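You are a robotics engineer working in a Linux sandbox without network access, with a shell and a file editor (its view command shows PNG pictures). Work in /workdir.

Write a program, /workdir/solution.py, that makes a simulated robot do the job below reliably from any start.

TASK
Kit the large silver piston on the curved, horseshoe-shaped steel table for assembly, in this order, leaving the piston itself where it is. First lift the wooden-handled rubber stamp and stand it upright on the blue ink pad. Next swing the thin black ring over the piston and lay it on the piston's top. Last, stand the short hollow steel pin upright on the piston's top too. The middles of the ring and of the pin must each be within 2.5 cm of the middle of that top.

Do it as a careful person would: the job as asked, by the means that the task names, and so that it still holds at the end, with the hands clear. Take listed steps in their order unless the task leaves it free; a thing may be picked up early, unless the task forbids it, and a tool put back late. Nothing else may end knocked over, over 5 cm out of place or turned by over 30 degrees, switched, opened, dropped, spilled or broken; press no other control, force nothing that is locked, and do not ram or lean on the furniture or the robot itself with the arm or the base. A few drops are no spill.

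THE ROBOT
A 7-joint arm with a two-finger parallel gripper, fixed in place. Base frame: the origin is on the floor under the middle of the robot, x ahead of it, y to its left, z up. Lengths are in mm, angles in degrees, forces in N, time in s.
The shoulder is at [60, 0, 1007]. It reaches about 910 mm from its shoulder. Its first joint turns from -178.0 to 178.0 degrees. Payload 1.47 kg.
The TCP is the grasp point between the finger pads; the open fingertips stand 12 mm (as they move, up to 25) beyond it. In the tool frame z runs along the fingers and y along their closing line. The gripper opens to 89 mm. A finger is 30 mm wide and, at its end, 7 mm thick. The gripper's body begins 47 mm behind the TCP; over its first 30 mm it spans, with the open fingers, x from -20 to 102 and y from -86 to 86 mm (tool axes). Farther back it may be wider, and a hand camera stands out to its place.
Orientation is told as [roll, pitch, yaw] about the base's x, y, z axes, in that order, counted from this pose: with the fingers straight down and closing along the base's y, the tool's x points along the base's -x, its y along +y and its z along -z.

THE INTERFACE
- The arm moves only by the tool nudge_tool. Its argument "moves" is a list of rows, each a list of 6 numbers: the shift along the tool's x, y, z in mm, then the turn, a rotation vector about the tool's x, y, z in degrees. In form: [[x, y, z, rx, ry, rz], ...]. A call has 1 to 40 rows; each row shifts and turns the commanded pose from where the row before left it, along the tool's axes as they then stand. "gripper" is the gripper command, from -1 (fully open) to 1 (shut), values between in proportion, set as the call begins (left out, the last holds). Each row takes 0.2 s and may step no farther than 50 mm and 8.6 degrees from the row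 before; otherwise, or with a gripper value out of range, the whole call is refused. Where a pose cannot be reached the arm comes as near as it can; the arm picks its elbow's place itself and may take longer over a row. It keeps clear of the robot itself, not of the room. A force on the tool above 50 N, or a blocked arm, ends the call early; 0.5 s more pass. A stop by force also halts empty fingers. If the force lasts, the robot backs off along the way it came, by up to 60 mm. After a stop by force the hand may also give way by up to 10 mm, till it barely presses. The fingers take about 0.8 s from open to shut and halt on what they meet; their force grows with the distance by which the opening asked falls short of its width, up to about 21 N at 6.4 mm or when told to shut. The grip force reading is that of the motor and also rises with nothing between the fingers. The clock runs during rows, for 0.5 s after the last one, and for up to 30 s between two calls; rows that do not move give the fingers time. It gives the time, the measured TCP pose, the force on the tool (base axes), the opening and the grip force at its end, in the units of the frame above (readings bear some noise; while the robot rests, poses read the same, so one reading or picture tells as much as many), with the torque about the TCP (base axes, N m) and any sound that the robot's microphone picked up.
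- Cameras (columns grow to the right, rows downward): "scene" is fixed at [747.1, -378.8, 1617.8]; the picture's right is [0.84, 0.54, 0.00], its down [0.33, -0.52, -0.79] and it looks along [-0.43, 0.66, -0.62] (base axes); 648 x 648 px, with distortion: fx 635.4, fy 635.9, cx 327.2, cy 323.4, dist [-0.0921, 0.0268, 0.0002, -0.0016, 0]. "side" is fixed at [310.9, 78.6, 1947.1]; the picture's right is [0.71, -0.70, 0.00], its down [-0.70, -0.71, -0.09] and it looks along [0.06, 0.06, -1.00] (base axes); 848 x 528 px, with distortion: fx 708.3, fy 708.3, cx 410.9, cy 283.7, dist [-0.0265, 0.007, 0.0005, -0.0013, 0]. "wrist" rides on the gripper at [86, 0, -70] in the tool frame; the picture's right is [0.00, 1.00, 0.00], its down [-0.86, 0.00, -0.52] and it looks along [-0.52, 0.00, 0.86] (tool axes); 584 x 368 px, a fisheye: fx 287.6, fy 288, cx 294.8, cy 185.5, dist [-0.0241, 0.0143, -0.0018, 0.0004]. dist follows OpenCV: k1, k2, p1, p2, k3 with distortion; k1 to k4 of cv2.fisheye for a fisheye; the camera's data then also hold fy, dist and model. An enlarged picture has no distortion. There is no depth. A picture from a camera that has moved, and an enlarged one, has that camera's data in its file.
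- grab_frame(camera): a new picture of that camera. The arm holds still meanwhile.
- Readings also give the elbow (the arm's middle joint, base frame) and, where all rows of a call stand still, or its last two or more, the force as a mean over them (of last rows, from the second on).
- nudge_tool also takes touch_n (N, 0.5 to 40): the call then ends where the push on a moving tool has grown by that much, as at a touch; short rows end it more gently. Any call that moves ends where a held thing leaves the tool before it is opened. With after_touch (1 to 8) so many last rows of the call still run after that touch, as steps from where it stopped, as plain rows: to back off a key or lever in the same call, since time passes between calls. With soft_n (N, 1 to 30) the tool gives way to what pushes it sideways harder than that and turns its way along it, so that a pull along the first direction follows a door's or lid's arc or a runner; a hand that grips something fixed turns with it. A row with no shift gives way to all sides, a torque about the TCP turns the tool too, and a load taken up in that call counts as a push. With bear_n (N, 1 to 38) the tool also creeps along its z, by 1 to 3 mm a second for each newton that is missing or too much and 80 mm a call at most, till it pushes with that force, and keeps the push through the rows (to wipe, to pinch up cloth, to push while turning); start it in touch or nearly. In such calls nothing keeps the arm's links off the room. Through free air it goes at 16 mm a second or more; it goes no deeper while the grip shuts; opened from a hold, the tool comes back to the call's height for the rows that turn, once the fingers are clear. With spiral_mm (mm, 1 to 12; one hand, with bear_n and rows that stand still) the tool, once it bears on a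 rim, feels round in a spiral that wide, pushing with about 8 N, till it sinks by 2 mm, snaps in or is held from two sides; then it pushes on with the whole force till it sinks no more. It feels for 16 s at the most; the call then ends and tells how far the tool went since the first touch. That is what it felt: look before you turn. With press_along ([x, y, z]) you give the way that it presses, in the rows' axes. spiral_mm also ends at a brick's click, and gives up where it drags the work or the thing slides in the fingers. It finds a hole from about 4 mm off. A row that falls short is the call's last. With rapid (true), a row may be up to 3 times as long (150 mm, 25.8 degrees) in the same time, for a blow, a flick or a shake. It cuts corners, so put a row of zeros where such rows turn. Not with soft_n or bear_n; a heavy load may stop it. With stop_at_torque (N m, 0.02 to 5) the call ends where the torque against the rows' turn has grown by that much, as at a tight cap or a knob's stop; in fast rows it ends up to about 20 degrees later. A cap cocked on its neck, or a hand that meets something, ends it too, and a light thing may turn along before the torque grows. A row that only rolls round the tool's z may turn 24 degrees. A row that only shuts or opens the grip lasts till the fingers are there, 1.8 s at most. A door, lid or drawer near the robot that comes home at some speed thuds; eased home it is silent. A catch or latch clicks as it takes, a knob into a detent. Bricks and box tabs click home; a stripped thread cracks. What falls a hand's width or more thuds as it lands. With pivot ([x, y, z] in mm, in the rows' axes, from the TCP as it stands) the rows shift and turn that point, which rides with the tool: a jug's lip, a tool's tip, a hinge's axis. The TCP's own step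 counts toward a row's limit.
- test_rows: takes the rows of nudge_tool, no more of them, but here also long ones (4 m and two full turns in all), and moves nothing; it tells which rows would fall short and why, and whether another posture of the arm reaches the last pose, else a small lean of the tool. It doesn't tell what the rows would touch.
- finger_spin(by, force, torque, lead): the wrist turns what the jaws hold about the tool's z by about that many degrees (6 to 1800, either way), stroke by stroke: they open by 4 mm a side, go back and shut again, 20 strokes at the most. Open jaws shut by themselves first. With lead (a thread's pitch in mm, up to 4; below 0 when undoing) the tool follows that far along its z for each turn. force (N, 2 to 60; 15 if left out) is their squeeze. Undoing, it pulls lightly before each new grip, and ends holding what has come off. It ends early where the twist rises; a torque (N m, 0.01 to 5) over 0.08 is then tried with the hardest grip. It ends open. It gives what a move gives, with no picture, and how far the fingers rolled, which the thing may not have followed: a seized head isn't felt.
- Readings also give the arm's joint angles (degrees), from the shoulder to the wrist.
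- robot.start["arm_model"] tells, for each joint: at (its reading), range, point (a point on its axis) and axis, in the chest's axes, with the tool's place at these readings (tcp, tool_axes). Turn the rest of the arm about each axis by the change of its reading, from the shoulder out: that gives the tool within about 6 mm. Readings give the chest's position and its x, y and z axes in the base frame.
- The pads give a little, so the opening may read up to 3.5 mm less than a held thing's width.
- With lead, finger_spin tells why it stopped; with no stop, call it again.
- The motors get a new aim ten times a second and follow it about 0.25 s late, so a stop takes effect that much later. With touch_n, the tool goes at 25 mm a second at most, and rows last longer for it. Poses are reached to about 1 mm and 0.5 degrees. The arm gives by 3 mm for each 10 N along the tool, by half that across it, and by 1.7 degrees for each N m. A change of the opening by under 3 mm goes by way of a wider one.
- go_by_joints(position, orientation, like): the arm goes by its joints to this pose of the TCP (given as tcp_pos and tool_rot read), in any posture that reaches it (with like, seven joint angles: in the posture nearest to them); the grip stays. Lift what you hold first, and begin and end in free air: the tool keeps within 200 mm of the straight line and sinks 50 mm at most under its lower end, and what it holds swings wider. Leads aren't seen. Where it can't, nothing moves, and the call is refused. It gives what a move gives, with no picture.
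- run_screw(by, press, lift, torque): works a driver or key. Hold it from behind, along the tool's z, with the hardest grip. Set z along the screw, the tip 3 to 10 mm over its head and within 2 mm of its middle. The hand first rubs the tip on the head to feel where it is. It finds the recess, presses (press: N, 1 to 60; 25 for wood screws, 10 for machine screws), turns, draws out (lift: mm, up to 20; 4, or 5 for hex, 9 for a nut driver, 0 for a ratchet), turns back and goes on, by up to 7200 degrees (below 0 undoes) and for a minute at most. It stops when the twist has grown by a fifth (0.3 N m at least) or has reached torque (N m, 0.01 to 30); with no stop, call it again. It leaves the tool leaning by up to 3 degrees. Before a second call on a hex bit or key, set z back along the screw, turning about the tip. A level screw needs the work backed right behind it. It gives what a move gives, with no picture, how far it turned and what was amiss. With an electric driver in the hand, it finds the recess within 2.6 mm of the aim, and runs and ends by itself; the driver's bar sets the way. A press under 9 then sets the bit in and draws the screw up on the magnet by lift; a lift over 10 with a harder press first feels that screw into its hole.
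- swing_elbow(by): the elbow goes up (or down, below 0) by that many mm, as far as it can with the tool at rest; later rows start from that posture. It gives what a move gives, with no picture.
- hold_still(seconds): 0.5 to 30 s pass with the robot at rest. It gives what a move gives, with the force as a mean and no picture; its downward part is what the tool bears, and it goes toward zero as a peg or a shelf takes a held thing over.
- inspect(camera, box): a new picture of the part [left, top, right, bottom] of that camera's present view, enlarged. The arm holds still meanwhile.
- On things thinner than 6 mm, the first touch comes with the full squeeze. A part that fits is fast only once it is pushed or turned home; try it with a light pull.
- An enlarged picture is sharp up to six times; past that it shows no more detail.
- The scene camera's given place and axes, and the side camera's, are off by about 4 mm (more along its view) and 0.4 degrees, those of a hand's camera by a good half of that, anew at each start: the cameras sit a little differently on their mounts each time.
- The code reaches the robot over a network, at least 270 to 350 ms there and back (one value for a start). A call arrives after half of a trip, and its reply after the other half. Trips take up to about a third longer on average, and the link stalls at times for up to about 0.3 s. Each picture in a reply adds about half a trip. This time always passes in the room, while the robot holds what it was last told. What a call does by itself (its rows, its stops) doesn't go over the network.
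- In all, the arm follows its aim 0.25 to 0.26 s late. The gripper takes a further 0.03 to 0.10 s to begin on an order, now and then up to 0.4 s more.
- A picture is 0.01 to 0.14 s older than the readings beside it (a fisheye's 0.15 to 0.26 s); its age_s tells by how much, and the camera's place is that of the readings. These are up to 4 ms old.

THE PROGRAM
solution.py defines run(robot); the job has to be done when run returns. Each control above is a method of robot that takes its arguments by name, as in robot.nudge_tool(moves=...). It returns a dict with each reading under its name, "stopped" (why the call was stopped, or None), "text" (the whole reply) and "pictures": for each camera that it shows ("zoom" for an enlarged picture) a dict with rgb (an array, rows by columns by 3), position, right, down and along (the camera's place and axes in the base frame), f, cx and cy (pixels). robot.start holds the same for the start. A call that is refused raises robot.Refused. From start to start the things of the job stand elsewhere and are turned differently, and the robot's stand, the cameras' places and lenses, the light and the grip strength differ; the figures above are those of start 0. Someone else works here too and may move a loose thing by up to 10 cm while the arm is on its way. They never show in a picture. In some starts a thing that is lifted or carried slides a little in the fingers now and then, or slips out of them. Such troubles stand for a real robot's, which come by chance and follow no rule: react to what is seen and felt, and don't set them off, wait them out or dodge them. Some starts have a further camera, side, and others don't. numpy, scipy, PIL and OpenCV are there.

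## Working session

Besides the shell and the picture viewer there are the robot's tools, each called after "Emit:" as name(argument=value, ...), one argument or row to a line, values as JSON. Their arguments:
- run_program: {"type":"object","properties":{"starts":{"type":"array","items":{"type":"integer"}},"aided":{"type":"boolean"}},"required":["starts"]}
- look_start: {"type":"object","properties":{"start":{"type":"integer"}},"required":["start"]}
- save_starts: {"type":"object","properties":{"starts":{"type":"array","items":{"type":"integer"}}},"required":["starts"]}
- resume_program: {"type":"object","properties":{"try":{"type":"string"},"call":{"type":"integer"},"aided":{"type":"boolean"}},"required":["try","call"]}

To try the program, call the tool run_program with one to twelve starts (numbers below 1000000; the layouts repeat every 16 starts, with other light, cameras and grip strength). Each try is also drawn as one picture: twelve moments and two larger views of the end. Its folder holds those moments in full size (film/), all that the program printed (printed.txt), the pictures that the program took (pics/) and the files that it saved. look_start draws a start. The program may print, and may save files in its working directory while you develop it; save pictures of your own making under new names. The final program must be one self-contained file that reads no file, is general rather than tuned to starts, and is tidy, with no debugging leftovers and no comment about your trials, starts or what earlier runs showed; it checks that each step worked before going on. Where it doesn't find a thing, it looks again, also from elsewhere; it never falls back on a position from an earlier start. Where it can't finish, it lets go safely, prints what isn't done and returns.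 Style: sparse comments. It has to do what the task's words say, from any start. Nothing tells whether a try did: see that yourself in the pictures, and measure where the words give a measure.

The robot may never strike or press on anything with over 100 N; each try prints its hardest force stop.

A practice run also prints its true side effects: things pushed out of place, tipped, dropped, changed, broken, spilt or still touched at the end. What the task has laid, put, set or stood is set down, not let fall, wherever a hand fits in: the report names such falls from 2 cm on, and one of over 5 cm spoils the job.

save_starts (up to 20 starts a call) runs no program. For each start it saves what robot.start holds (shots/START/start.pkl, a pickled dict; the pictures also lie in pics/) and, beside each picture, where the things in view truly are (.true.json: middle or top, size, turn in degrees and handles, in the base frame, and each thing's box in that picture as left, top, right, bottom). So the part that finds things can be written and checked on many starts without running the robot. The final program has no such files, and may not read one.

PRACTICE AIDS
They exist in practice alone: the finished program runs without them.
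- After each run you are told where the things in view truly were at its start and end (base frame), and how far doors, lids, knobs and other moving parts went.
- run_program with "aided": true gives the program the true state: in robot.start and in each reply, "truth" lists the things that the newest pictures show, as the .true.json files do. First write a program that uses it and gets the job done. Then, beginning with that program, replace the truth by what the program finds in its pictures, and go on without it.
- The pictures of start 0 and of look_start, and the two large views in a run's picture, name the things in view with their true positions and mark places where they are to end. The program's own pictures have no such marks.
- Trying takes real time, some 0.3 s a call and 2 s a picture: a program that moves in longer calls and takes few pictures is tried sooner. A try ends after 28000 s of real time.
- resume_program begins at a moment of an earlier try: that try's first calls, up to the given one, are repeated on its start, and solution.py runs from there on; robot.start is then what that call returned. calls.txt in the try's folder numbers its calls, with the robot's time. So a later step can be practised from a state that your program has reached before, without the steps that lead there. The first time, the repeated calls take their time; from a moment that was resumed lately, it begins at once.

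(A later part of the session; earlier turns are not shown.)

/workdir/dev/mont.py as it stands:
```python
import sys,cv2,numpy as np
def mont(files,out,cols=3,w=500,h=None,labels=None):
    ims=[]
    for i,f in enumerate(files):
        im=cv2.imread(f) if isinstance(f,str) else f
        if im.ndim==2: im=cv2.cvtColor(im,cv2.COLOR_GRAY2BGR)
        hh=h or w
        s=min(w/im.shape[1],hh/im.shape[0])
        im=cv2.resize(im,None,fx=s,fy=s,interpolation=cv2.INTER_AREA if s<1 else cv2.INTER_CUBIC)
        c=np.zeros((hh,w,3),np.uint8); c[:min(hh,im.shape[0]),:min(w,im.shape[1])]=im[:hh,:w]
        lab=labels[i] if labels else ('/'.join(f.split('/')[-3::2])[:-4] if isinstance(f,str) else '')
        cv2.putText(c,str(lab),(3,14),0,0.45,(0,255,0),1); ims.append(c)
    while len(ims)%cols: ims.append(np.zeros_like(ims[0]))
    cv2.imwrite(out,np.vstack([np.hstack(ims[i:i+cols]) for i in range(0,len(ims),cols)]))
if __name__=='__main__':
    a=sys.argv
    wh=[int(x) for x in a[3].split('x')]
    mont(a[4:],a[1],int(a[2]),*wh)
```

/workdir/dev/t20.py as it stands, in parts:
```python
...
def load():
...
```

Emit:
run_program(
  starts=[32,33,35,39,40,44,46,51,55,48],
  aided=true,
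)

```text
start 32: the program ran to its end; ended at 210 s after 103 calls; force stops 0; side effects: none; picture: runs/040_start32/film.png
truly, at the start (base frame, mm): rubber stamp middle [615.0, 105.0, 1103.0], turned 0.0 degrees; ink pad middle [266.0, 219.0, 951.0], turned 29.0 degrees; piston ring middle [447.0, 122.0, 947.0], turned -75.0 degrees; large piston middle [615.0, 105.0, 1007.0], turned 25.0 degrees; piston pin middle [121.0, 239.0, 975.0], turned -107.0 degrees; small piston middle [450.0, -310.0, 932.0], turned -10.0 degrees; small piston middle [565.0, -315.0, 932.0], turned -3.0 degrees; parts scale middle [250.0, -380.0, 909.0], turned 0.0 degrees; small piston middle [680.0, -310.0, 932.0], turned 4.0 degrees; parts scale tare button middle [305.0, -466.0, 919.0], slid to -0.0 (shut 0.0, open 2.0)
truly, at the end (base frame, mm): rubber stamp middle [265.0, 221.0, 993.0], turned 177.0 degrees; ink pad middle [266.0, 219.0, 951.0], turned 29.0 degrees; piston ring middle [615.0, 106.0, 1071.0], turned 87.0 degrees; large piston middle [615.0, 105.0, 1007.0], turned 25.0 degrees; piston pin middle [612.0, 106.0, 1097.0], turned 107.0 degrees
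truly, parts that move: parts scale tare button slides from 0 (shut) to 2 (open) mm: -0 at the start, -0 to -0 on the way, -0 at the end
P 0 s1.64 true 0; cpu 34 put_on: 8: the held thing left the tool;

start 33: the program ran to its end; ended at 236 s after 108 calls; force stops 0; side effects: none; picture: runs/040_start33/film.png
truly, at the start (base frame, mm): rubber stamp middle [615.0, 105.0, 1103.0], turned 0.0 degrees; ink pad middle [94.0, 329.0, 951.0], turned 62.0 degrees; piston ring middle [393.0, 108.0, 947.0], turned 43.0 degrees; large piston middle [615.0, 105.0, 1007.0], turned 25.0 degrees; piston pin middle [207.0, 218.0, 975.0], turned -175.0 degrees
truly, at the end (base frame, mm): rubber stamp middle [93.0, 330.0, 993.0], turned -146.0 degrees; ink pad middle [94.0, 329.0, 951.0], turned 62.0 degrees; piston ring middle [613.0, 106.0, 1071.0], turned 49.0 degrees; large piston middle [615.0, 105.0, 1007.0], turned 25.0 degrees; piston pin middle [614.0, 108.0, 1097.0], turned -87.0 degrees
[askew 25 lean 24] P 0 s1.39 true 0; T 3 s1.20 true 1; cpu 39 put_on:the pin has slid in the fingers')

start 35: the program ran to its end; ended at 230 s after 115 calls; force stops 0; side effects: none; picture: runs/040_start35/film.png
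truly, at the start (base frame, mm): rubber stamp middle [665.0, 105.0, 1103.0], turned 0.0 degrees; ink pad middle [229.0, 262.0, 951.0], turned -46.0 degrees; piston ring middle [442.0, 178.0, 947.0], turned 130.0 degrees; large piston middle [665.0, 105.0, 1007.0], turned 25.0 degrees; piston pin middle [376.0, 290.0, 975.0], turned 31.0 degrees
truly, at the end (base frame, mm): rubber stamp middle [230.0, 261.0, 993.0], turned -42.0 degrees; ink pad middle [229.0, 262.0, 951.0], turned -46.0 degrees; piston ring middle [667.0, 105.0, 1071.0], turned -160.0 degrees; large piston middle [665.0, 105.0, 1007.0], turned 25.0 degrees; piston pin middle [663.0, 105.0, 1097.0], turned 4.0 degrees
cpu 36 pick: 4: the held thing left the tool;

start 39: the program ran to its end; ended at 235 s after 111 calls; force stops 0; side effects: none; picture: runs/040_start39/film.png
truly, at the start (base frame, mm): rubber stamp middle [615.0, 105.0, 1103.0], turned 0.0 degrees; ink pad middle [100.0, 351.0, 951.0], turned -6.0 degrees; piston ring middle [426.0, 178.0, 947.0], turned -114.0 degrees; large piston middle [615.0, 105.0, 1007.0], turned 25.0 degrees; piston pin middle [320.0, 294.0, 975.0], turned -109.0 degrees
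truly, at the end (base frame, mm): rubber stamp middle [99.0, 350.0, 993.0], turned -7.0 degrees; ink pad middle [100.0, 351.0, 951.0], turned -6.0 degrees; piston ring middle [618.0, 104.0, 1071.0], turned -127.0 degrees; large piston middle [615.0, 105.0, 1007.0], turned 25.0 degrees; piston pin middle [615.0, 105.0, 1097.0], turned -157.0 degrees
[askew 22 lean 24] P 24 s1.25 true 26; T 21 s1.46 true 26; cpu 40 put_on:the pin has slid in the fingers')

start 40: the program ran to its end; ended at 231 s after 111 calls; force stops 0; side effects: none; picture: runs/040_start40/film.png
truly, at the start (base frame, mm): rubber stamp middle [665.0, 105.0, 1103.0], turned 0.0 degrees; ink pad middle [243.0, 305.0, 951.0], turned 127.0 degrees; piston ring middle [399.0, 232.0, 947.0], turned 132.0 degrees; large piston middle [665.0, 105.0, 1007.0], turned 25.0 degrees; piston pin middle [509.0, 54.0, 975.0], turned -11.0 degrees; gauge plunger middle [40.0, -340.0, 1122.0], slid to -0.0 (shut 0.0, open 28.0); small piston middle [500.0, -310.0, 932.0], turned -10.0 degrees; height gauge middle [40.0, -300.0, 1025.0], turned 0.0 degrees; parts scale middle [300.0, -380.0, 909.0], turned 0.0 degrees
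truly, at the end (base frame, mm): rubber stamp middle [245.0, 305.0, 993.0], turned -50.0 degrees; ink pad middle [244.0, 305.0, 951.0], turned 127.0 degrees; piston ring middle [664.0, 108.0, 1071.0], turned 87.0 degrees; large piston middle [665.0, 105.0, 1007.0], turned 25.0 degrees; piston pin middle [667.0, 108.0, 1097.0], turned -45.0 degrees
truly, parts that move: gauge plunger slides from 0 (shut) to 28 (open) mm: -0 at the start, -0 to -0 on the way, -0 at the end
[askew 17 lean 12] P 18 s1.24 true 17; T 18 s1.39 true 17; cpu 34 put_on:the pin has slid in the fingers')

start 44: the program ran to its end; ended at 244 s after 112 calls; force stops 0; side effects: none; picture: runs/040_start44/film.png
truly, at the start (base frame, mm): rubber stamp middle [665.0, 105.0, 1103.0], turned 0.0 degrees; ink pad middle [260.0, 240.0, 951.0], turned -160.0 degrees; piston ring middle [473.0, 142.0, 947.0], turned 24.0 degrees; large piston middle [665.0, 105.0, 1007.0], turned 25.0 degrees; piston pin middle [295.0, 142.0, 975.0], turned 119.0 degrees; gauge plunger middle [40.0, -340.0, 1122.0], slid to -0.0 (shut 0.0, open 28.0)
truly, at the end (base frame, mm): rubber stamp middle [258.0, 242.0, 993.0], turned -179.0 degrees; ink pad middle [260.0, 240.0, 951.0], turned -160.0 degrees; piston ring middle [665.0, 106.0, 1071.0], turned 46.0 degrees; large piston middle [665.0, 105.0, 1007.0], turned 25.0 degrees; piston pin middle [665.0, 106.0, 1097.0], turned -56.0 degrees
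truly, parts that move: gauge plunger slides from 0 (shut) to 28 (open) mm: -0 at the start, -0 to -0 on the way, -0 at the end
[askew -21 lean 24] P -45 s1.59 true 45; T -48 s1.50 true 45; cpu 38 put_on:the pin has slid in the fingers')

start 46: the program ran to its end; ended at 287 s after 135 calls; force stops 0; side effects: none; picture: runs/040_start46/film.png
truly, at the start (base frame, mm): rubber stamp middle [105.0, -615.0, 1103.0], turned -90.0 degrees; ink pad middle [248.0, -229.0, 951.0], turned -22.0 degrees; piston ring middle [124.0, -361.0, 947.0], turned -38.0 degrees; large piston middle [105.0, -615.0, 1007.0], turned -65.0 degrees; piston pin middle [263.0, -122.0, 975.0], turned 80.0 degrees
truly, at the end (base frame, mm): rubber stamp middle [246.0, -228.0, 993.0], turned 165.0 degrees; ink pad middle [248.0, -229.0, 951.0], turned -22.0 degrees; piston ring middle [106.0, -617.0, 1070.0], turned -4.0 degrees; large piston middle [105.0, -615.0, 1007.0], turned -65.0 degrees; piston pin middle [104.0, -615.0, 1097.0], turned 134.0 degrees
cpu 40 put_on: 8: the held thing left the tool; ; put_on: 3: the held thing left the tool;

start 51: the program ran to its end; ended at 233 s after 111 calls; force stops 0; side effects: none; picture: runs/040_start51/film.png
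truly, at the start (base frame, mm): rubber stamp middle [665.0, 105.0, 1103.0], turned 0.0 degrees; ink pad middle [229.0, 262.0, 951.0], turned -46.0 degrees; piston ring middle [442.0, 178.0, 947.0], turned 130.0 degrees; large piston middle [665.0, 105.0, 1007.0], turned 25.0 degrees; piston pin middle [376.0, 290.0, 975.0], turned 31.0 degrees
truly, at the end (base frame, mm): rubber stamp middle [228.0, 262.0, 993.0], turned -43.0 degrees; ink pad middle [229.0, 262.0, 951.0], turned -46.0 degrees; piston ring middle [667.0, 104.0, 1071.0], turned 92.0 degrees; large piston middle [665.0, 105.0, 1007.0], turned 25.0 degrees; piston pin middle [663.0, 104.0, 1097.0], turned -72.0 degrees
[askew 21 lean 24] P 24 s1.56 true 23; T 18 s1.37 true 23; cpu 35 put_on:the pin has slid in the fingers')

start 55: the program ran to its end; ended at 310 s after 159 calls; force stops 0; side effects: none; picture: runs/040_start55/film.png
truly, at the start (base frame, mm): rubber stamp middle [615.0, 105.0, 1103.0], turned 0.0 degrees; ink pad middle [100.0, 351.0, 951.0], turned -6.0 degrees; piston ring middle [426.0, 178.0, 947.0], turned -114.0 degrees; large piston middle [615.0, 105.0, 1007.0], turned 25.0 degrees; piston pin middle [320.0, 294.0, 975.0], turned -109.0 degrees; small piston middle [450.0, -310.0, 932.0], turned -10.0 degrees; gauge plunger middle [-10.0, -340.0, 1122.0], slid to -0.0 (shut 0.0, open 28.0)
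truly, at the end (base frame, mm): rubber stamp middle [100.0, 349.0, 993.0], turned -7.0 degrees; ink pad middle [100.0, 351.0, 951.0], turned -6.0 degrees; piston ring middle [613.0, 107.0, 1071.0], turned -131.0 degrees; large piston middle [615.0, 105.0, 1007.0], turned 25.0 degrees; piston pin middle [614.0, 108.0, 1097.0], turned -91.0 degrees
truly, parts that move: gauge plunger slides from 0 (shut) to 28 (open) mm: -0 at the start, -0 to -0 on the way, -0 at the end
[askew -30 lean 12] P -36 s1.35 true 36; T -33 s1.62 true 31; P 0 s1.51 true 1; T 0 s1.55 true 0; P 0 s1.36 true 0; cpu 46 put_on: 4: the held thing left the tool; ; put_on:the pin has slid in the fingers'); put_on:the pin has slid in the fingers')

start 48: the program ran to its end; ended at 212 s after 103 calls; force stops 0; side effects: none; picture: runs/040_start48/film.png
truly, at the start (base frame, mm): rubber stamp middle [615.0, 105.0, 1103.0], turned 0.0 degrees; ink pad middle [266.0, 219.0, 951.0], turned 29.0 degrees; piston ring middle [447.0, 122.0, 947.0], turned -75.0 degrees; large piston middle [615.0, 105.0, 1007.0], turned 25.0 degrees; piston pin middle [121.0, 239.0, 975.0], turned -107.0 degrees
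truly, at the end (base frame, mm): rubber stamp middle [262.0, 222.0, 993.0], turned 177.0 degrees; ink pad middle [266.0, 219.0, 951.0], turned 29.0 degrees; piston ring middle [615.0, 110.0, 1071.0], turned -50.0 degrees; large piston middle [615.0, 105.0, 1007.0], turned 25.0 degrees; piston pin middle [608.0, 108.0, 1097.0], turned 107.0 degrees
P 0 s1.21 true 0; cpu 34 put_on: 5: the held thing left the tool;
```

```bash
cd /workdir; python dev/log.py 040_start32 40 103 pin | cut -c1-165 | tail -75
```

```text
!! put_on(piston) Setback('stopped in row 8: the held thing left the tool; the commanded pose is now the measured one')
#48 n4 g-0 [516,144,1108] [-0,-0,-156] F0 w49.9/0 j[18,1,0,93,0,87,-6]
TRUE piston ring [500,94,947] yaw 68 tilt 0 rel [-16,-50,-161]
> find(ring)
#49 n7 [516,145,1234] [-0,-0,-156] F0 w49.9/0 j[17,13,0,55,0,112,-6]
#50 fly [469,95,1234] [-0,12,-167] F0 w49.9/0 j[15,-14,-2,90,0,92,0]
#52 fly [426,206,1234] [0,12,-150] F-0 w49.9/0 j[29,-14,0,90,0,92,0]
search [<ring up 493,91 z949 yaw0 s0.93>,<ring up 605,102 z1072 yaw0 s0.54>,<ring up 279,231 z962 yaw0 s0.19> ..14]
#54 fly [494,95,1235] [0,11,-167] F0 w49.9/0 j[12,-9,0,86,0,92,0]
confirm <ring up 495,93 z949 yaw0 s1.14>) = <ring up 497,95 z949 yaw0 s0.86>
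> pick(<ring up 497,95 z949 yaw0 s0.86>)
#57 fly [468,79,1235] [-0,-0,122] F0 w49.9/0 j[8,-3,3,75,0,108,68]
fly_over H[469,77,974,-57,0]w7sw0
#58 n4 g0 [469,78,1235] [-0,-0,122] F-0 w37.3/0 j[8,-3,3,75,0,108,68]
#59 n8 [469,73,1062] [0,0,122] F-0 w37.3/0 j[7,-12,3,114,0,78,68]
#61 n1 [474,77,1062] [-0,-0,122] F-0 w37.3/0 j[7,-11,3,113,1,78,68]
#62 n15 T4 [471,79,988] [0,0,122] F-0 w37.3/0 j[7,-11,4,125,0,66,68]
#63 n15 T2 [473,77,969] [0,0,122] F0 w37.3/0 j[7,-9,4,127,0,63,68] | row 12: the force on the tool changed by as much as was ask
#64 n4 g1 [473,77,969] [0,-0,122] F0 w7.6/27 j[7,-9,4,126,1,63,68]
TRUE piston ring [502,96,947] yaw 68 tilt 0 rel [28,18,-22]
#65 n4 [473,76,984] [0,-0,121] F0 w7.6/27 j[7,-10,4,125,1,65,68]
TRUE piston ring [501,94,961] yaw 68 tilt 0 rel [27,17,-23]
> put_on(piston)
#66 n13 [590,82,1115] [-0,0,141] F-0 w7.6/27 j[6,13,3,76,-1,90,48]
TRUE piston ring [612,109,1093] yaw 87 tilt 0 rel [21,26,-22]
carry H[591,81,1092,-39,0]w7sw0
#68 n1 [595,80,1116] [0,0,140] F0 w7.6/28 j[6,15,3,74,-1,92,48]
TRUE piston ring [617,106,1093] yaw 87 tilt 0 rel [21,25,-23]
#69 n18 T2 [594,80,1095] [0,0,140] F-0 w7.6/27 j[6,13,3,79,-1,88,48] | row 13: the force on the tool changed by as much as was ask
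TRUE piston ring [615,106,1072] yaw 87 tilt 0 rel [20,25,-23]
#70 n4 g0 [594,80,1095] [0,0,140] F0 w36.5/0 j[6,13,3,79,-1,88,48]
TRUE piston ring [615,106,1071] yaw 87 tilt 2 rel [20,25,-24]
#71 n3 [596,79,1117] [0,0,140] F-0 w36.5/0 j[6,15,3,74,-1,92,48]
> find(ring)
#72 n9 [594,79,1234] [-0,12,-171] F-0 w36.5/0 j[3,12,7,60,-2,96,1]
#73 fly [616,106,1235] [-0,12,-169] F-0 w36.5/0 j[10,20,0,49,0,99,0]
black_all_round(view,<ring up 614,107 z1072 yaw19 s0.91>) = True
confirm <ring up 616,106 z1072 yaw19 s1.00>) = <ring up 614,107 z1072 yaw19 s0.91>
> find(pin)
#76 fly [140,324,1234] [-0,12,-104] F-1 w36.5/0 j[73,-29,2,103,1,95,-1]
refine <pin up 118,237 z949 yaw0 s0.93>
confirm <pin up 119,239 z949 yaw0 s0.81>) = <pin up 118,237 z949 yaw0 s0.93>
#79 n4 g-0 [141,324,1234] [0,12,-104] F-0 w66.2/0 j[73,-29,2,103,1,95,-1]
> find(pin)
refine <pin up 118,237 z949 yaw0 s0.92>
confirm <pin up 118,237 z949 yaw0 s0.93>) = <pin up 118,237 z949 yaw0 s0.92>
> pick(<pin up 118,237 z949 yaw0 s0.92>)
#82 fly [118,237,1234] [0,23,16] F-0 w66.2/0 j[57,-23,0,94,19,126,-130]
fly_over H[118,237,991,196,24]w22sw0
#83 n4 g-0 [118,237,1234] [0,23,16] F-0 w51.6/0 j[57,-23,0,94,19,126,-130]
#84 n8 [118,237,1060] [0,24,16] F-0 w51.6/0 j[56,-33,2,131,17,100,-138]
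refine <pin up 122,237 z949 yaw0 s0.75>
#86 n1 [122,237,1061] [0,24,16] F0 w51.6/0 j[56,-32,2,131,17,100,-139]
#87 n14 T4 [121,235,992] [-0,24,16] F0 w51.6/0 j[56,-33,2,142,17,89,-141]
#88 n4 g1 [122,236,993] [0,23,16] F0 w21.5/27 j[56,-32,2,142,17,89,-141]
TRUE piston pin [122,236,975] yaw -108 tilt 0 rel [-0,-0,-18]
#89 n4 [123,236,1008] [0,23,16] F-0 w21.5/26 j[56,-33,2,139,17,92,-140]
> put_on(piston)
#90 n37 [614,108,1160] [-0,23,-129] F-1 w21.5/28 j[9,5,-4,86,18,73,-49]
TRUE piston pin [615,110,1125] yaw 108 tilt 0 rel [0,1,-35]
carry H[613,106,1116,50,24]w22sw0
#92 n1 [611,103,1160] [-0,24,-129] F-1 w21.5/28 j[8,4,-5,88,19,73,-50]
TRUE piston pin [612,105,1125] yaw 108 tilt 0 rel [0,1,-35]
#93 n29 T2 [612,103,1132] [0,24,-129] F0 w21.5/28 j[8,3,-4,93,19,68,-52] | row 17: the force on the tool changed by as much as was ask
TRUE piston pin [613,105,1097] yaw 108 tilt 0 rel [0,1,-35]
#97 n4 g-0 [611,103,1132] [0,24,-129] F0 w51.9/0 j[8,3,-4,93,19,68,-52]
TRUE piston pin [612,106,1097] yaw 107 tilt 2 rel [0,2,-35]
#98 n5 [611,103,1180] [0,24,-129] F0 w51.9/0 j[8,5,-4,83,18,76,-49]
> find(pin)
#99 n4 [611,104,1234] [0,24,-129] F-0 w51.9/0 j[7,9,-5,68,18,86,-47]
#100 fly [611,104,1234] [-0,12,-169] F0 w51.9/0 j[10,18,0,52,0,98,0]
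refine <pin up 610,106 z1072 yaw-145 s0.67>
confirm <pin up 611,104 z1072 yaw-145 s1.00>) = <pin up 610,106 z1072 yaw-145 s0.67>
#103 n4 g-0 [611,104,1234] [-0,12,-169] F0 w82.1/0 j[10,18,0,52,0,98,0]
```

```bash
cd /workdir; python dev/log.py 040_start55 75 159 pin brief | cut -c1-165
```

```text
confirm <pin up 316,294 z943 yaw0 s0.63>) = <pin up 315,292 z943 yaw0 s0.89>
fly_over H[315,292,1005,-11,-18]w22sw0
TRUE piston pin [321,298,975] yaw -110 tilt 1 rel [0,0,-40]
TRUE piston pin [320,297,993] yaw -110 tilt 1 rel [0,0,-40]
TRUE piston pin [340,292,999] yaw -109 tilt 30 rel [20,-4,-34]
> put_on(piston)
TRUE piston pin [629,97,1121] yaw -128 tilt 36 rel [18,-10,-32]
carry H[610,107,1108,-29,12]w22sw0
TRUE piston pin [633,98,1122] yaw -128 tilt 36 rel [19,-10,-32]
#91 n29 T2 [612,109,1130] [0,12,150] F0 w21.9/28 j[18,11,-4,79,-8,81,44] | row 15: the force on the tool changed by as much as was ask
TRUE piston ring [613,108,1072] yaw -131 tilt 6 rel [0,-1,-58]
TRUE piston pin [632,99,1098] yaw -128 tilt 36 rel [19,-10,-32]
!! put_on(piston) Setback('the pin has slid in the fingers')
> put_on_table()
TRUE piston ring [613,107,1071] yaw -131 tilt 4 rel [256,-131,42]
TRUE piston pin [360,259,995] yaw -22 tilt 32 rel [3,20,-33]
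carry H[356,237,1007,78,12]w22sw0
TRUE piston pin [361,257,995] yaw -22 tilt 32 rel [4,20,-33]
#97 n17 T2 [356,236,1009] [0,12,-101] F0 w21.9/27 j[50,-27,-14,138,2,60,-42] | row 12: the force on the tool changed by as much as was ask
TRUE piston pin [361,257,976] yaw -22 tilt 31 rel [4,20,-33]
TRUE piston pin [361,257,992] yaw -22 tilt 31 rel [3,20,-33]
TRUE piston pin [359,243,990] yaw -23 tilt 1 rel [-0,-0,-39]
carry H[360,243,1014,78,-21]w22sw0
TRUE piston pin [361,243,990] yaw -23 tilt 1 rel [0,-1,-39]
#104 n14 T2 [360,244,1014] [0,-21,-101] F0 w21.9/27 j[51,-3,-5,112,-12,90,-30] | row 10: the force on the tool changed by as much as was ask
TRUE piston pin [361,243,975] yaw -23 tilt 2 rel [0,-1,-39]
TRUE piston pin [361,243,975] yaw -23 tilt 0 rel [-0,-0,-40]
> find(pin)
confirm <pin up 356,237 z943 yaw90 s1.00>) = <pin up 355,242 z943 yaw90 s0.90>
> pick(<pin up 355,242 z943 yaw90 s0.90>)
fly_over H[355,242,985,79,12]w22sw0
TRUE piston pin [358,243,975] yaw -22 tilt 0 rel [1,3,-10]
TRUE piston pin [358,245,991] yaw -23 tilt 0 rel [0,3,-10]
> put_on(piston)
TRUE piston pin [614,112,1113] yaw -50 tilt 1 rel [4,5,-37]
carry H[608,105,1108,50,12]w22sw0
#123 n28 T2 [610,104,1137] [-0,12,-129] F0 w21.7/27 j[15,11,-9,78,10,83,-46] | row 9: the force on the tool changed by as much as was aske
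TRUE piston pin [614,110,1098] yaw -51 tilt 1 rel [3,5,-39]
!! put_on(piston) Setback('the pin has slid in the fingers')
> put_on_table()
TRUE piston pin [375,236,993] yaw -65 tilt 1 rel [5,4,-40]
carry H[370,232,1014,36,12]w22sw0
#129 n16 T2 [370,232,1014] [0,12,-143] F0 w21.7/27 j[22,-28,13,138,7,57,-6] | row 13: the force on the tool changed by as much as was ask
TRUE piston pin [375,237,975] yaw -66 tilt 0 rel [5,4,-39]
> find(pin)
confirm <pin up 370,232 z943 yaw47 s1.00>) = <pin up 370,236 z943 yaw47 s0.89>
> pick(<pin up 370,236 z943 yaw47 s0.89>)
fly_over H[370,236,985,37,12]w22sw0
TRUE piston pin [373,240,975] yaw -64 tilt 0 rel [2,1,-10]
TRUE piston pin [374,239,981] yaw -64 tilt 0 rel [2,1,-19]
> put_on(piston)
TRUE piston pin [612,106,1135] yaw -91 tilt 0 rel [2,0,-18]
carry H[608,105,1108,10,12]w22sw0
TRUE piston pin [613,108,1134] yaw -91 tilt 0 rel [2,0,-19]
#150 n29 T2 [611,108,1116] [0,12,-169] F-0 w21.8/28 j[19,7,-9,87,1,73,0] | row 22: the force on the tool changed by as much as was ask
TRUE piston pin [614,109,1098] yaw -91 tilt 0 rel [2,0,-18]
TRUE piston pin [614,108,1097] yaw -91 tilt 3 rel [2,-0,-19]
> find(pin)
confirm <pin up 610,107 z1066 yaw21 s1.00>) = <pin up 609,112 z1066 yaw21 s0.71>
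```

```bash
cd /workdir; python - <<'E'
import ast, re
s = open('dev/core.py').read(); t = ast.parse(s)
names = [n.name for n in ast.walk(t) if isinstance(n, (ast.FunctionDef, ast.ClassDef))]
names += [x.id for n in t.body if isinstance(n, ast.Assign) for tg in n.targets for x in ast.walk(tg) if isinstance(x, ast.Name)]
print('unused:', [n for n in names if len(re.findall(r'\b' + n + r'\b', s)) < 2])
for f in ast.walk(t):
    if isinstance(f, ast.FunctionDef):
        st = {x.id for x in ast.walk(f) if isinstance(x, ast.Name) and isinstance(x.ctx, ast.Store)} | {a.arg for a in f.args.args}
        ld = {x.id for x in ast.walk(f) if isinstance(x, ast.Name) and isinstance(x.ctx, ast.Load)}
        if st - ld - {'_', 'self'}: print(f.name, st - ld)
print(re.findall(r'truth|open\(|pickle|print\(', s), max(map(len, s.split('\n'))))
E
cp dev/core.py solution.py; cp dev/core.py dev/final_v3.py; md5sum solution.py
```

```text
unused: ['run']
['print(', 'print('] 120
be75b280b1c2cbd66ee1609dca489638  solution.py
```

Emit:
run_program(
  starts=[320,321,322,323,324,325,326,327,328,329,330,331],
)

```text
start 320: the program ran to its end; ended at 176 s after 86 calls; force stops 0; side effects: none; picture: runs/041_start320/film.png
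truly, at the start (base frame, mm): rubber stamp middle [615.0, 105.0, 1103.0], turned 0.0 degrees; ink pad middle [266.0, 219.0, 951.0], turned 29.0 degrees; piston ring middle [447.0, 122.0, 947.0], turned -75.0 degrees; large piston middle [615.0, 105.0, 1007.0], turned 25.0 degrees; piston pin middle [121.0, 239.0, 975.0], turned -107.0 degrees
truly, at the end (base frame, mm): rubber stamp middle [265.0, 220.0, 993.0], turned 176.0 degrees; ink pad middle [266.0, 219.0, 951.0], turned 29.0 degrees; piston ring middle [620.0, 107.0, 1071.0], turned -84.0 degrees; large piston middle [615.0, 105.0, 1007.0], turned 25.0 degrees; piston pin middle [616.0, 107.0, 1097.0], turned -86.0 degrees

start 321: the program ran to its end; ended at 182 s after 88 calls; force stops 0; side effects: none; picture: runs/041_start321/film.png
truly, at the start (base frame, mm): rubber stamp middle [615.0, 105.0, 1103.0], turned 0.0 degrees; ink pad middle [94.0, 329.0, 951.0], turned 62.0 degrees; piston ring middle [393.0, 108.0, 947.0], turned 43.0 degrees; large piston middle [615.0, 105.0, 1007.0], turned 25.0 degrees; piston pin middle [207.0, 218.0, 975.0], turned -175.0 degrees
truly, at the end (base frame, mm): rubber stamp middle [100.0, 321.0, 993.0], turned -145.0 degrees; ink pad middle [94.0, 329.0, 951.0], turned 62.0 degrees; piston ring middle [612.0, 104.0, 1071.0], turned 52.0 degrees; large piston middle [615.0, 105.0, 1007.0], turned 25.0 degrees; piston pin middle [610.0, 103.0, 1097.0], turned 22.0 degrees

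start 322: the program ran to its end; ended at 170 s after 86 calls; force stops 0; side effects: none; picture: runs/041_start322/film.png
truly, at the start (base frame, mm): rubber stamp middle [665.0, 105.0, 1103.0], turned 0.0 degrees; ink pad middle [330.0, 249.0, 951.0], turned 126.0 degrees; piston ring middle [460.0, 142.0, 947.0], turned -141.0 degrees; large piston middle [665.0, 105.0, 1007.0], turned 25.0 degrees; piston pin middle [175.0, 310.0, 975.0], turned -85.0 degrees; gauge plunger middle [40.0, -340.0, 1122.0], slid to -0.0 (shut 0.0, open 28.0)
truly, at the end (base frame, mm): rubber stamp middle [332.0, 247.0, 993.0], turned -48.0 degrees; ink pad middle [330.0, 249.0, 951.0], turned 126.0 degrees; piston ring middle [666.0, 103.0, 1071.0], turned -120.0 degrees; large piston middle [665.0, 105.0, 1007.0], turned 25.0 degrees; piston pin middle [664.0, 105.0, 1097.0], turned -85.0 degrees
truly, parts that move: gauge plunger slides from 0 (shut) to 28 (open) mm: -0 at the start, -0 to -0 on the way, -0 at the end

start 323: the program ran to its end; ended at 166 s after 84 calls; force stops 0; side effects: none; picture: runs/041_start323/film.png
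truly, at the start (base frame, mm): rubber stamp middle [665.0, 105.0, 1103.0], turned 0.0 degrees; ink pad middle [229.0, 262.0, 951.0], turned -46.0 degrees; piston ring middle [442.0, 178.0, 947.0], turned 130.0 degrees; large piston middle [665.0, 105.0, 1007.0], turned 25.0 degrees; piston pin middle [376.0, 290.0, 975.0], turned 31.0 degrees
truly, at the end (base frame, mm): rubber stamp middle [233.0, 264.0, 993.0], turned -42.0 degrees; ink pad middle [229.0, 262.0, 951.0], turned -46.0 degrees; piston ring middle [665.0, 105.0, 1071.0], turned 82.0 degrees; large piston middle [665.0, 105.0, 1007.0], turned 25.0 degrees; piston pin middle [667.0, 105.0, 1097.0], turned -2.0 degrees

start 324: the program ran to its end; ended at 175 s after 85 calls; force stops 0; side effects: none; picture: runs/041_start324/film.png
truly, at the start (base frame, mm): rubber stamp middle [665.0, 105.0, 1103.0], turned 0.0 degrees; ink pad middle [178.0, 308.0, 951.0], turned -136.0 degrees; piston ring middle [506.0, 84.0, 947.0], turned 48.0 degrees; large piston middle [665.0, 105.0, 1007.0], turned 25.0 degrees; piston pin middle [357.0, 242.0, 975.0], turned 6.0 degrees; small piston middle [500.0, -310.0, 932.0], turned -10.0 degrees; gauge plunger middle [40.0, -340.0, 1122.0], slid to -0.0 (shut 0.0, open 28.0); parts scale middle [300.0, -380.0, 909.0], turned 0.0 degrees; small piston middle [615.0, -315.0, 932.0], turned -3.0 degrees; parts scale tare button middle [355.0, -466.0, 919.0], slid to -0.0 (shut 0.0, open 2.0); height gauge middle [40.0, -300.0, 1025.0], turned 0.0 degrees
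truly, at the end (base frame, mm): rubber stamp middle [178.0, 309.0, 993.0], turned -161.0 degrees; ink pad middle [178.0, 308.0, 951.0], turned -136.0 degrees; piston ring middle [664.0, 105.0, 1071.0], turned 66.0 degrees; large piston middle [665.0, 105.0, 1007.0], turned 25.0 degrees; piston pin middle [666.0, 104.0, 1097.0], turned -23.0 degrees
truly, parts that move: gauge plunger slides from 0 (shut) to 28 (open) mm: -0 at the start, -0 to -0 on the way, -0 at the end; parts scale tare button slides from 0 (shut) to 2 (open) mm: -0 at the start, -0 to -0 on the way, -0 at the end

start 325: the program ran to its end; ended at 184 s after 86 calls; force stops 0; side effects: none; picture: runs/041_start325/film.png
truly, at the start (base frame, mm): rubber stamp middle [665.0, 105.0, 1103.0], turned 0.0 degrees; ink pad middle [176.0, 357.0, 951.0], turned 158.0 degrees; piston ring middle [416.0, 172.0, 947.0], turned -76.0 degrees; large piston middle [665.0, 105.0, 1007.0], turned 25.0 degrees; piston pin middle [153.0, 254.0, 975.0], turned 40.0 degrees
truly, at the end (base frame, mm): rubber stamp middle [178.0, 357.0, 993.0], turned -18.0 degrees; ink pad middle [176.0, 357.0, 951.0], turned 158.0 degrees; piston ring middle [668.0, 107.0, 1071.0], turned -52.0 degrees; large piston middle [665.0, 105.0, 1007.0], turned 25.0 degrees; piston pin middle [666.0, 104.0, 1097.0], turned 110.0 degrees

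start 326: the program ran to its end; ended at 180 s after 85 calls; force stops 0; side effects: none; picture: runs/041_start326/film.png
truly, at the start (base frame, mm): rubber stamp middle [615.0, 105.0, 1103.0], turned 0.0 degrees; ink pad middle [155.0, 302.0, 951.0], turned 51.0 degrees; piston ring middle [383.0, 142.0, 947.0], turned -10.0 degrees; large piston middle [615.0, 105.0, 1007.0], turned 25.0 degrees; piston pin middle [240.0, 339.0, 975.0], turned -109.0 degrees
truly, at the end (base frame, mm): rubber stamp middle [153.0, 302.0, 993.0], turned -158.0 degrees; ink pad middle [155.0, 302.0, 951.0], turned 51.0 degrees; piston ring middle [615.0, 104.0, 1071.0], turned -31.0 degrees; large piston middle [615.0, 105.0, 1007.0], turned 25.0 degrees; piston pin middle [613.0, 108.0, 1097.0], turned -161.0 degrees

start 327: the program ran to its end; ended at 168 s after 83 calls; force stops 0; side effects: none; picture: runs/041_start327/film.png
truly, at the start (base frame, mm): rubber stamp middle [615.0, 105.0, 1103.0], turned 0.0 degrees; ink pad middle [100.0, 351.0, 951.0], turned -6.0 degrees; piston ring middle [426.0, 178.0, 947.0], turned -114.0 degrees; large piston middle [615.0, 105.0, 1007.0], turned 25.0 degrees; piston pin middle [320.0, 294.0, 975.0], turned -109.0 degrees
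truly, at the end (base frame, mm): rubber stamp middle [99.0, 350.0, 993.0], turned -7.0 degrees; ink pad middle [100.0, 351.0, 951.0], turned -6.0 degrees; piston ring middle [617.0, 105.0, 1071.0], turned -127.0 degrees; large piston middle [615.0, 105.0, 1007.0], turned 25.0 degrees; piston pin middle [613.0, 110.0, 1097.0], turned -147.0 degrees

start 328: the program ran to its end; ended at 170 s after 85 calls; force stops 0; side effects: none; picture: runs/041_start328/film.png
truly, at the start (base frame, mm): rubber stamp middle [665.0, 105.0, 1103.0], turned 0.0 degrees; ink pad middle [243.0, 305.0, 951.0], turned 127.0 degrees; piston ring middle [399.0, 232.0, 947.0], turned 132.0 degrees; large piston middle [665.0, 105.0, 1007.0], turned 25.0 degrees; piston pin middle [509.0, 54.0, 975.0], turned -11.0 degrees
truly, at the end (base frame, mm): rubber stamp middle [245.0, 304.0, 993.0], turned -51.0 degrees; ink pad middle [243.0, 305.0, 951.0], turned 127.0 degrees; piston ring middle [665.0, 105.0, 1071.0], turned 130.0 degrees; large piston middle [665.0, 105.0, 1007.0], turned 25.0 degrees; piston pin middle [665.0, 107.0, 1097.0], turned -18.0 degrees

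start 329: the program ran to its end; ended at 166 s after 87 calls; force stops 0; side effects: none; picture: runs/041_start329/film.png
truly, at the start (base frame, mm): rubber stamp middle [665.0, 105.0, 1103.0], turned 0.0 degrees; ink pad middle [275.0, 174.0, 951.0], turned -177.0 degrees; piston ring middle [467.0, 154.0, 947.0], turned 166.0 degrees; large piston middle [665.0, 105.0, 1007.0], turned 25.0 degrees; piston pin middle [473.0, 56.0, 975.0], turned 179.0 degrees
truly, at the end (base frame, mm): rubber stamp middle [277.0, 176.0, 993.0], turned 171.0 degrees; ink pad middle [275.0, 174.0, 951.0], turned -177.0 degrees; piston ring middle [672.0, 108.0, 1071.0], turned -164.0 degrees; large piston middle [665.0, 105.0, 1007.0], turned 25.0 degrees; piston pin middle [668.0, 101.0, 1097.0], turned 178.0 degrees

start 330: the program ran to its end; ended at 252 s after 122 calls; force stops 0; side effects: none; picture: runs/041_start330/film.png
truly, at the start (base frame, mm): rubber stamp middle [665.0, 105.0, 1103.0], turned 0.0 degrees; ink pad middle [187.0, 332.0, 951.0], turned 99.0 degrees; piston ring middle [471.0, 111.0, 947.0], turned 49.0 degrees; large piston middle [665.0, 105.0, 1007.0], turned 25.0 degrees; piston pin middle [190.0, 201.0, 975.0], turned 135.0 degrees; gauge plunger middle [40.0, -340.0, 1122.0], slid to -0.0 (shut 0.0, open 28.0); small piston middle [500.0, -310.0, 932.0], turned -10.0 degrees; parts scale middle [300.0, -380.0, 909.0], turned 0.0 degrees; height gauge middle [40.0, -300.0, 1025.0], turned 0.0 degrees
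truly, at the end (base frame, mm): rubber stamp middle [191.0, 334.0, 993.0], turned 100.0 degrees; ink pad middle [187.0, 332.0, 951.0], turned 99.0 degrees; piston ring middle [667.0, 109.0, 1071.0], turned 81.0 degrees; large piston middle [665.0, 105.0, 1007.0], turned 25.0 degrees; piston pin middle [667.0, 110.0, 1097.0], turned 152.0 degrees
truly, parts that move: gauge plunger slides from 0 (shut) to 28 (open) mm: -0 at the start, -0 to -0 on the way, -0 at the end

start 331: the program ran to its end; ended at 182 s after 95 calls; force stops 0; side effects: piston ring was let fall 2 cm into its place; picture: runs/041_start331/film.png
truly, at the start (base frame, mm): rubber stamp middle [615.0, 105.0, 1103.0], turned 0.0 degrees; ink pad middle [421.0, 152.0, 951.0], turned -46.0 degrees; piston ring middle [274.0, 170.0, 947.0], turned 89.0 degrees; large piston middle [615.0, 105.0, 1007.0], turned 25.0 degrees; piston pin middle [188.0, 176.0, 975.0], turned 152.0 degrees
truly, at the end (base frame, mm): rubber stamp middle [425.0, 154.0, 993.0], turned -47.0 degrees; ink pad middle [421.0, 152.0, 951.0], turned -46.0 degrees; piston ring middle [518.0, 146.0, 947.0], turned -73.0 degrees; large piston middle [615.0, 105.0, 1007.0], turned 25.0 degrees; piston pin middle [188.0, 176.0, 975.0], turned 152.0 degrees
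Not done: the ring on the piston, the pin on the piston (the ring could not be put on the piston).
```

```bash
cd /workdir; cut -c1-230 runs/041_start331/calls.txt | sed -n 30,100p; ls runs/041_start331/pics | tr '\n' ' '
```

```text
30 66.5 s nudge_tool
31 68.8 s go_by_joints
32 69.2 s grab_frame
33 69.8 s inspect
34 72.2 s go_by_joints
35 72.6 s grab_frame
36 73.2 s inspect
37 78.2 s go_by_joints
38 80.2 s nudge_tool
39 82.7 s nudge_tool
40 83.1 s grab_frame
41 84.5 s nudge_tool
42 88.4 s nudge_tool
43 90.8 s nudge_tool
44 92.8 s nudge_tool
45 94.5 s nudge_tool
46 99.4 s nudge_tool
47 101.7 s nudge_tool
48 104.2 s nudge_tool
49 105.8 s go_by_joints
50 106.2 s grab_frame
51 107.8 s go_by_joints
52 108.1 s grab_frame
53 110.3 s go_by_joints
54 110.6 s grab_frame
55 111.2 s inspect
56 114.0 s go_by_joints
57 116.0 s nudge_tool
58 118.5 s nudge_tool
59 118.9 s grab_frame
60 120.2 s nudge_tool
61 124.5 s nudge_tool
62 127.2 s nudge_tool
63 129.5 s nudge_tool
64 131.3 s nudge_tool
65 133.3 s nudge_tool
66 140.5 s nudge_tool
67 142.7 s nudge_tool
68 145.8 s nudge_tool
69 149.6 s go_by_joints
70 150.0 s grab_frame
71 152.5 s go_by_joints
72 152.8 s grab_frame
73 155.8 s go_by_joints
74 156.2 s grab_frame
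75 156.9 s inspect
76 160.9 s nudge_tool
77 161.2 s grab_frame
78 162.0 s inspect
79 165.0 s nudge_tool
80 165.4 s grab_frame
81 166.1 s inspect
82 167.6 s grab_frame
83 168.3 s inspect
84 169.9 s grab_frame
85 170.7 s inspect
86 172.2 s grab_frame
87 172.9 s inspect
88 174.5 s grab_frame
89 175.2 s inspect
90 176.7 s grab_frame
91 177.4 s inspect
92 179.0 s grab_frame
93 179.7 s inspect
94 181.1 s grab_frame
95 181.9 s inspect
000_scene.json 000_scene.png 000_side.json 000_side.png 000_wrist.json 000_wrist.png 003_wrist.json 003_wrist.png 004_zoom.json 004_zoom.png 007_wrist.json 007_wrist.png 008_zoom.json 008_zoom.png 011_wrist.json 011_wrist.png 012_zoom.json 012_zoom.png 015_wrist.json 015_wrist.png 016_zoom.json 016_zoom.png 018_wrist.json 018_wrist.png 019_zoom.json 019_zoom.png 023_wrist.json 023_wrist.png 031_wrist.json 031_wrist.png 034_wrist.json 034_wrist.png 041_wrist.json 041_wrist.png 042_zoom.json 042_zoom.png 045_wrist.json 045_wrist.png 046_zoom.json 046_zoom.png 051_wrist.json 051_wrist.png 065_wrist.json 065_wrist.png 067_wrist.json 067_wrist.png 069_wrist.json 069_wrist.png 070_zoom.json 070_zoom.png 075_wrist.json 075_wrist.png 090_wrist.json 090_wrist.png 092_wrist.json 092_wrist.png 094_wrist.json 094_wrist.png 095_zoom.json 095_zoom.png 098_wrist.json 098_wrist.png 099_zoom.json 099_zoom.png 101_wrist.json 101_wrist.png 102_zoom.json 102_zoom.png 103_wrist.json 103_wrist.png 104_zoom.json 104_zoom.png 105_wrist.json 105_wrist.png 107_zoom.json 107_zoom.png 108_wrist.json 108_wrist.png 109_zoom.json 109_zoom.png 110_wrist.json 110_wrist.png 111_zoom.json 111_zoom.png 112_wrist.json 112_wrist.png 113_zoom.json 113_zoom.png 114_wrist.json 114_wrist.png 116_zoom.json 116_zoom.png 117_wrist.json 117_wrist.png 118_zoom.json 118_zoom.png 
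```

View /workdir/runs/041_start331/film.png

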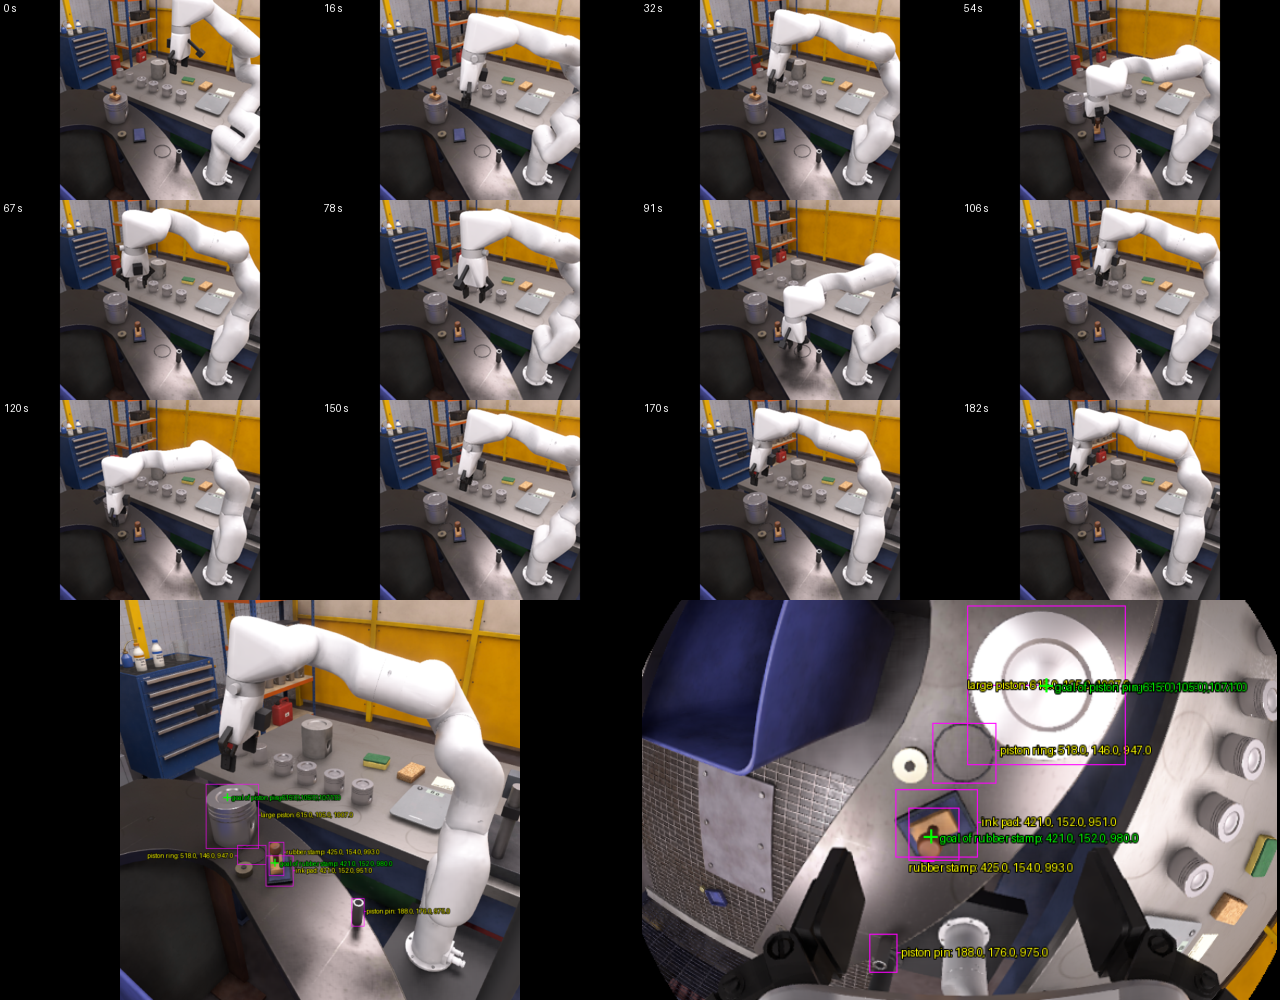

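```bash
cd /workdir/runs/041_start331; python ../../dev/mont.py /workdir/view/a.png 3 480x320 pics/051_wrist.png pics/065_wrist.png pics/069_wrist.png pics/070_zoom.png pics/075_wrist.png pics/095_zoom.png; cat printed.txt; for f in 051_wrist 069_wrist 075_wrist 094_wrist; do python -c "
import json;d=json.load(open('pics/$f.json'));print(d['position'],d['along'])"; done; ls film
```

```text
Not done: the ring on the piston, the pin on the piston (the ring could not be put on the piston).
[298.2, 257.3, 1122.5] [0.0694, -0.5195, -0.8517]
[555.0, 224.9, 1312.8] [-0.2992, -0.1368, -0.9443]
[567.8, 234.1, 1123.4] [-0.4701, -0.2156, -0.8558]
[584.1, 163.8, 1312.8] [-0.3139, -0.0966, -0.9446]
00_0s.png
01_16s.png
02_32s.png
03_54s.png
04_67s.png
05_78s.png
06_91s.png
07_106s.png
08_120s.png
09_150s.png
10_170s.png
11_182s.png
```

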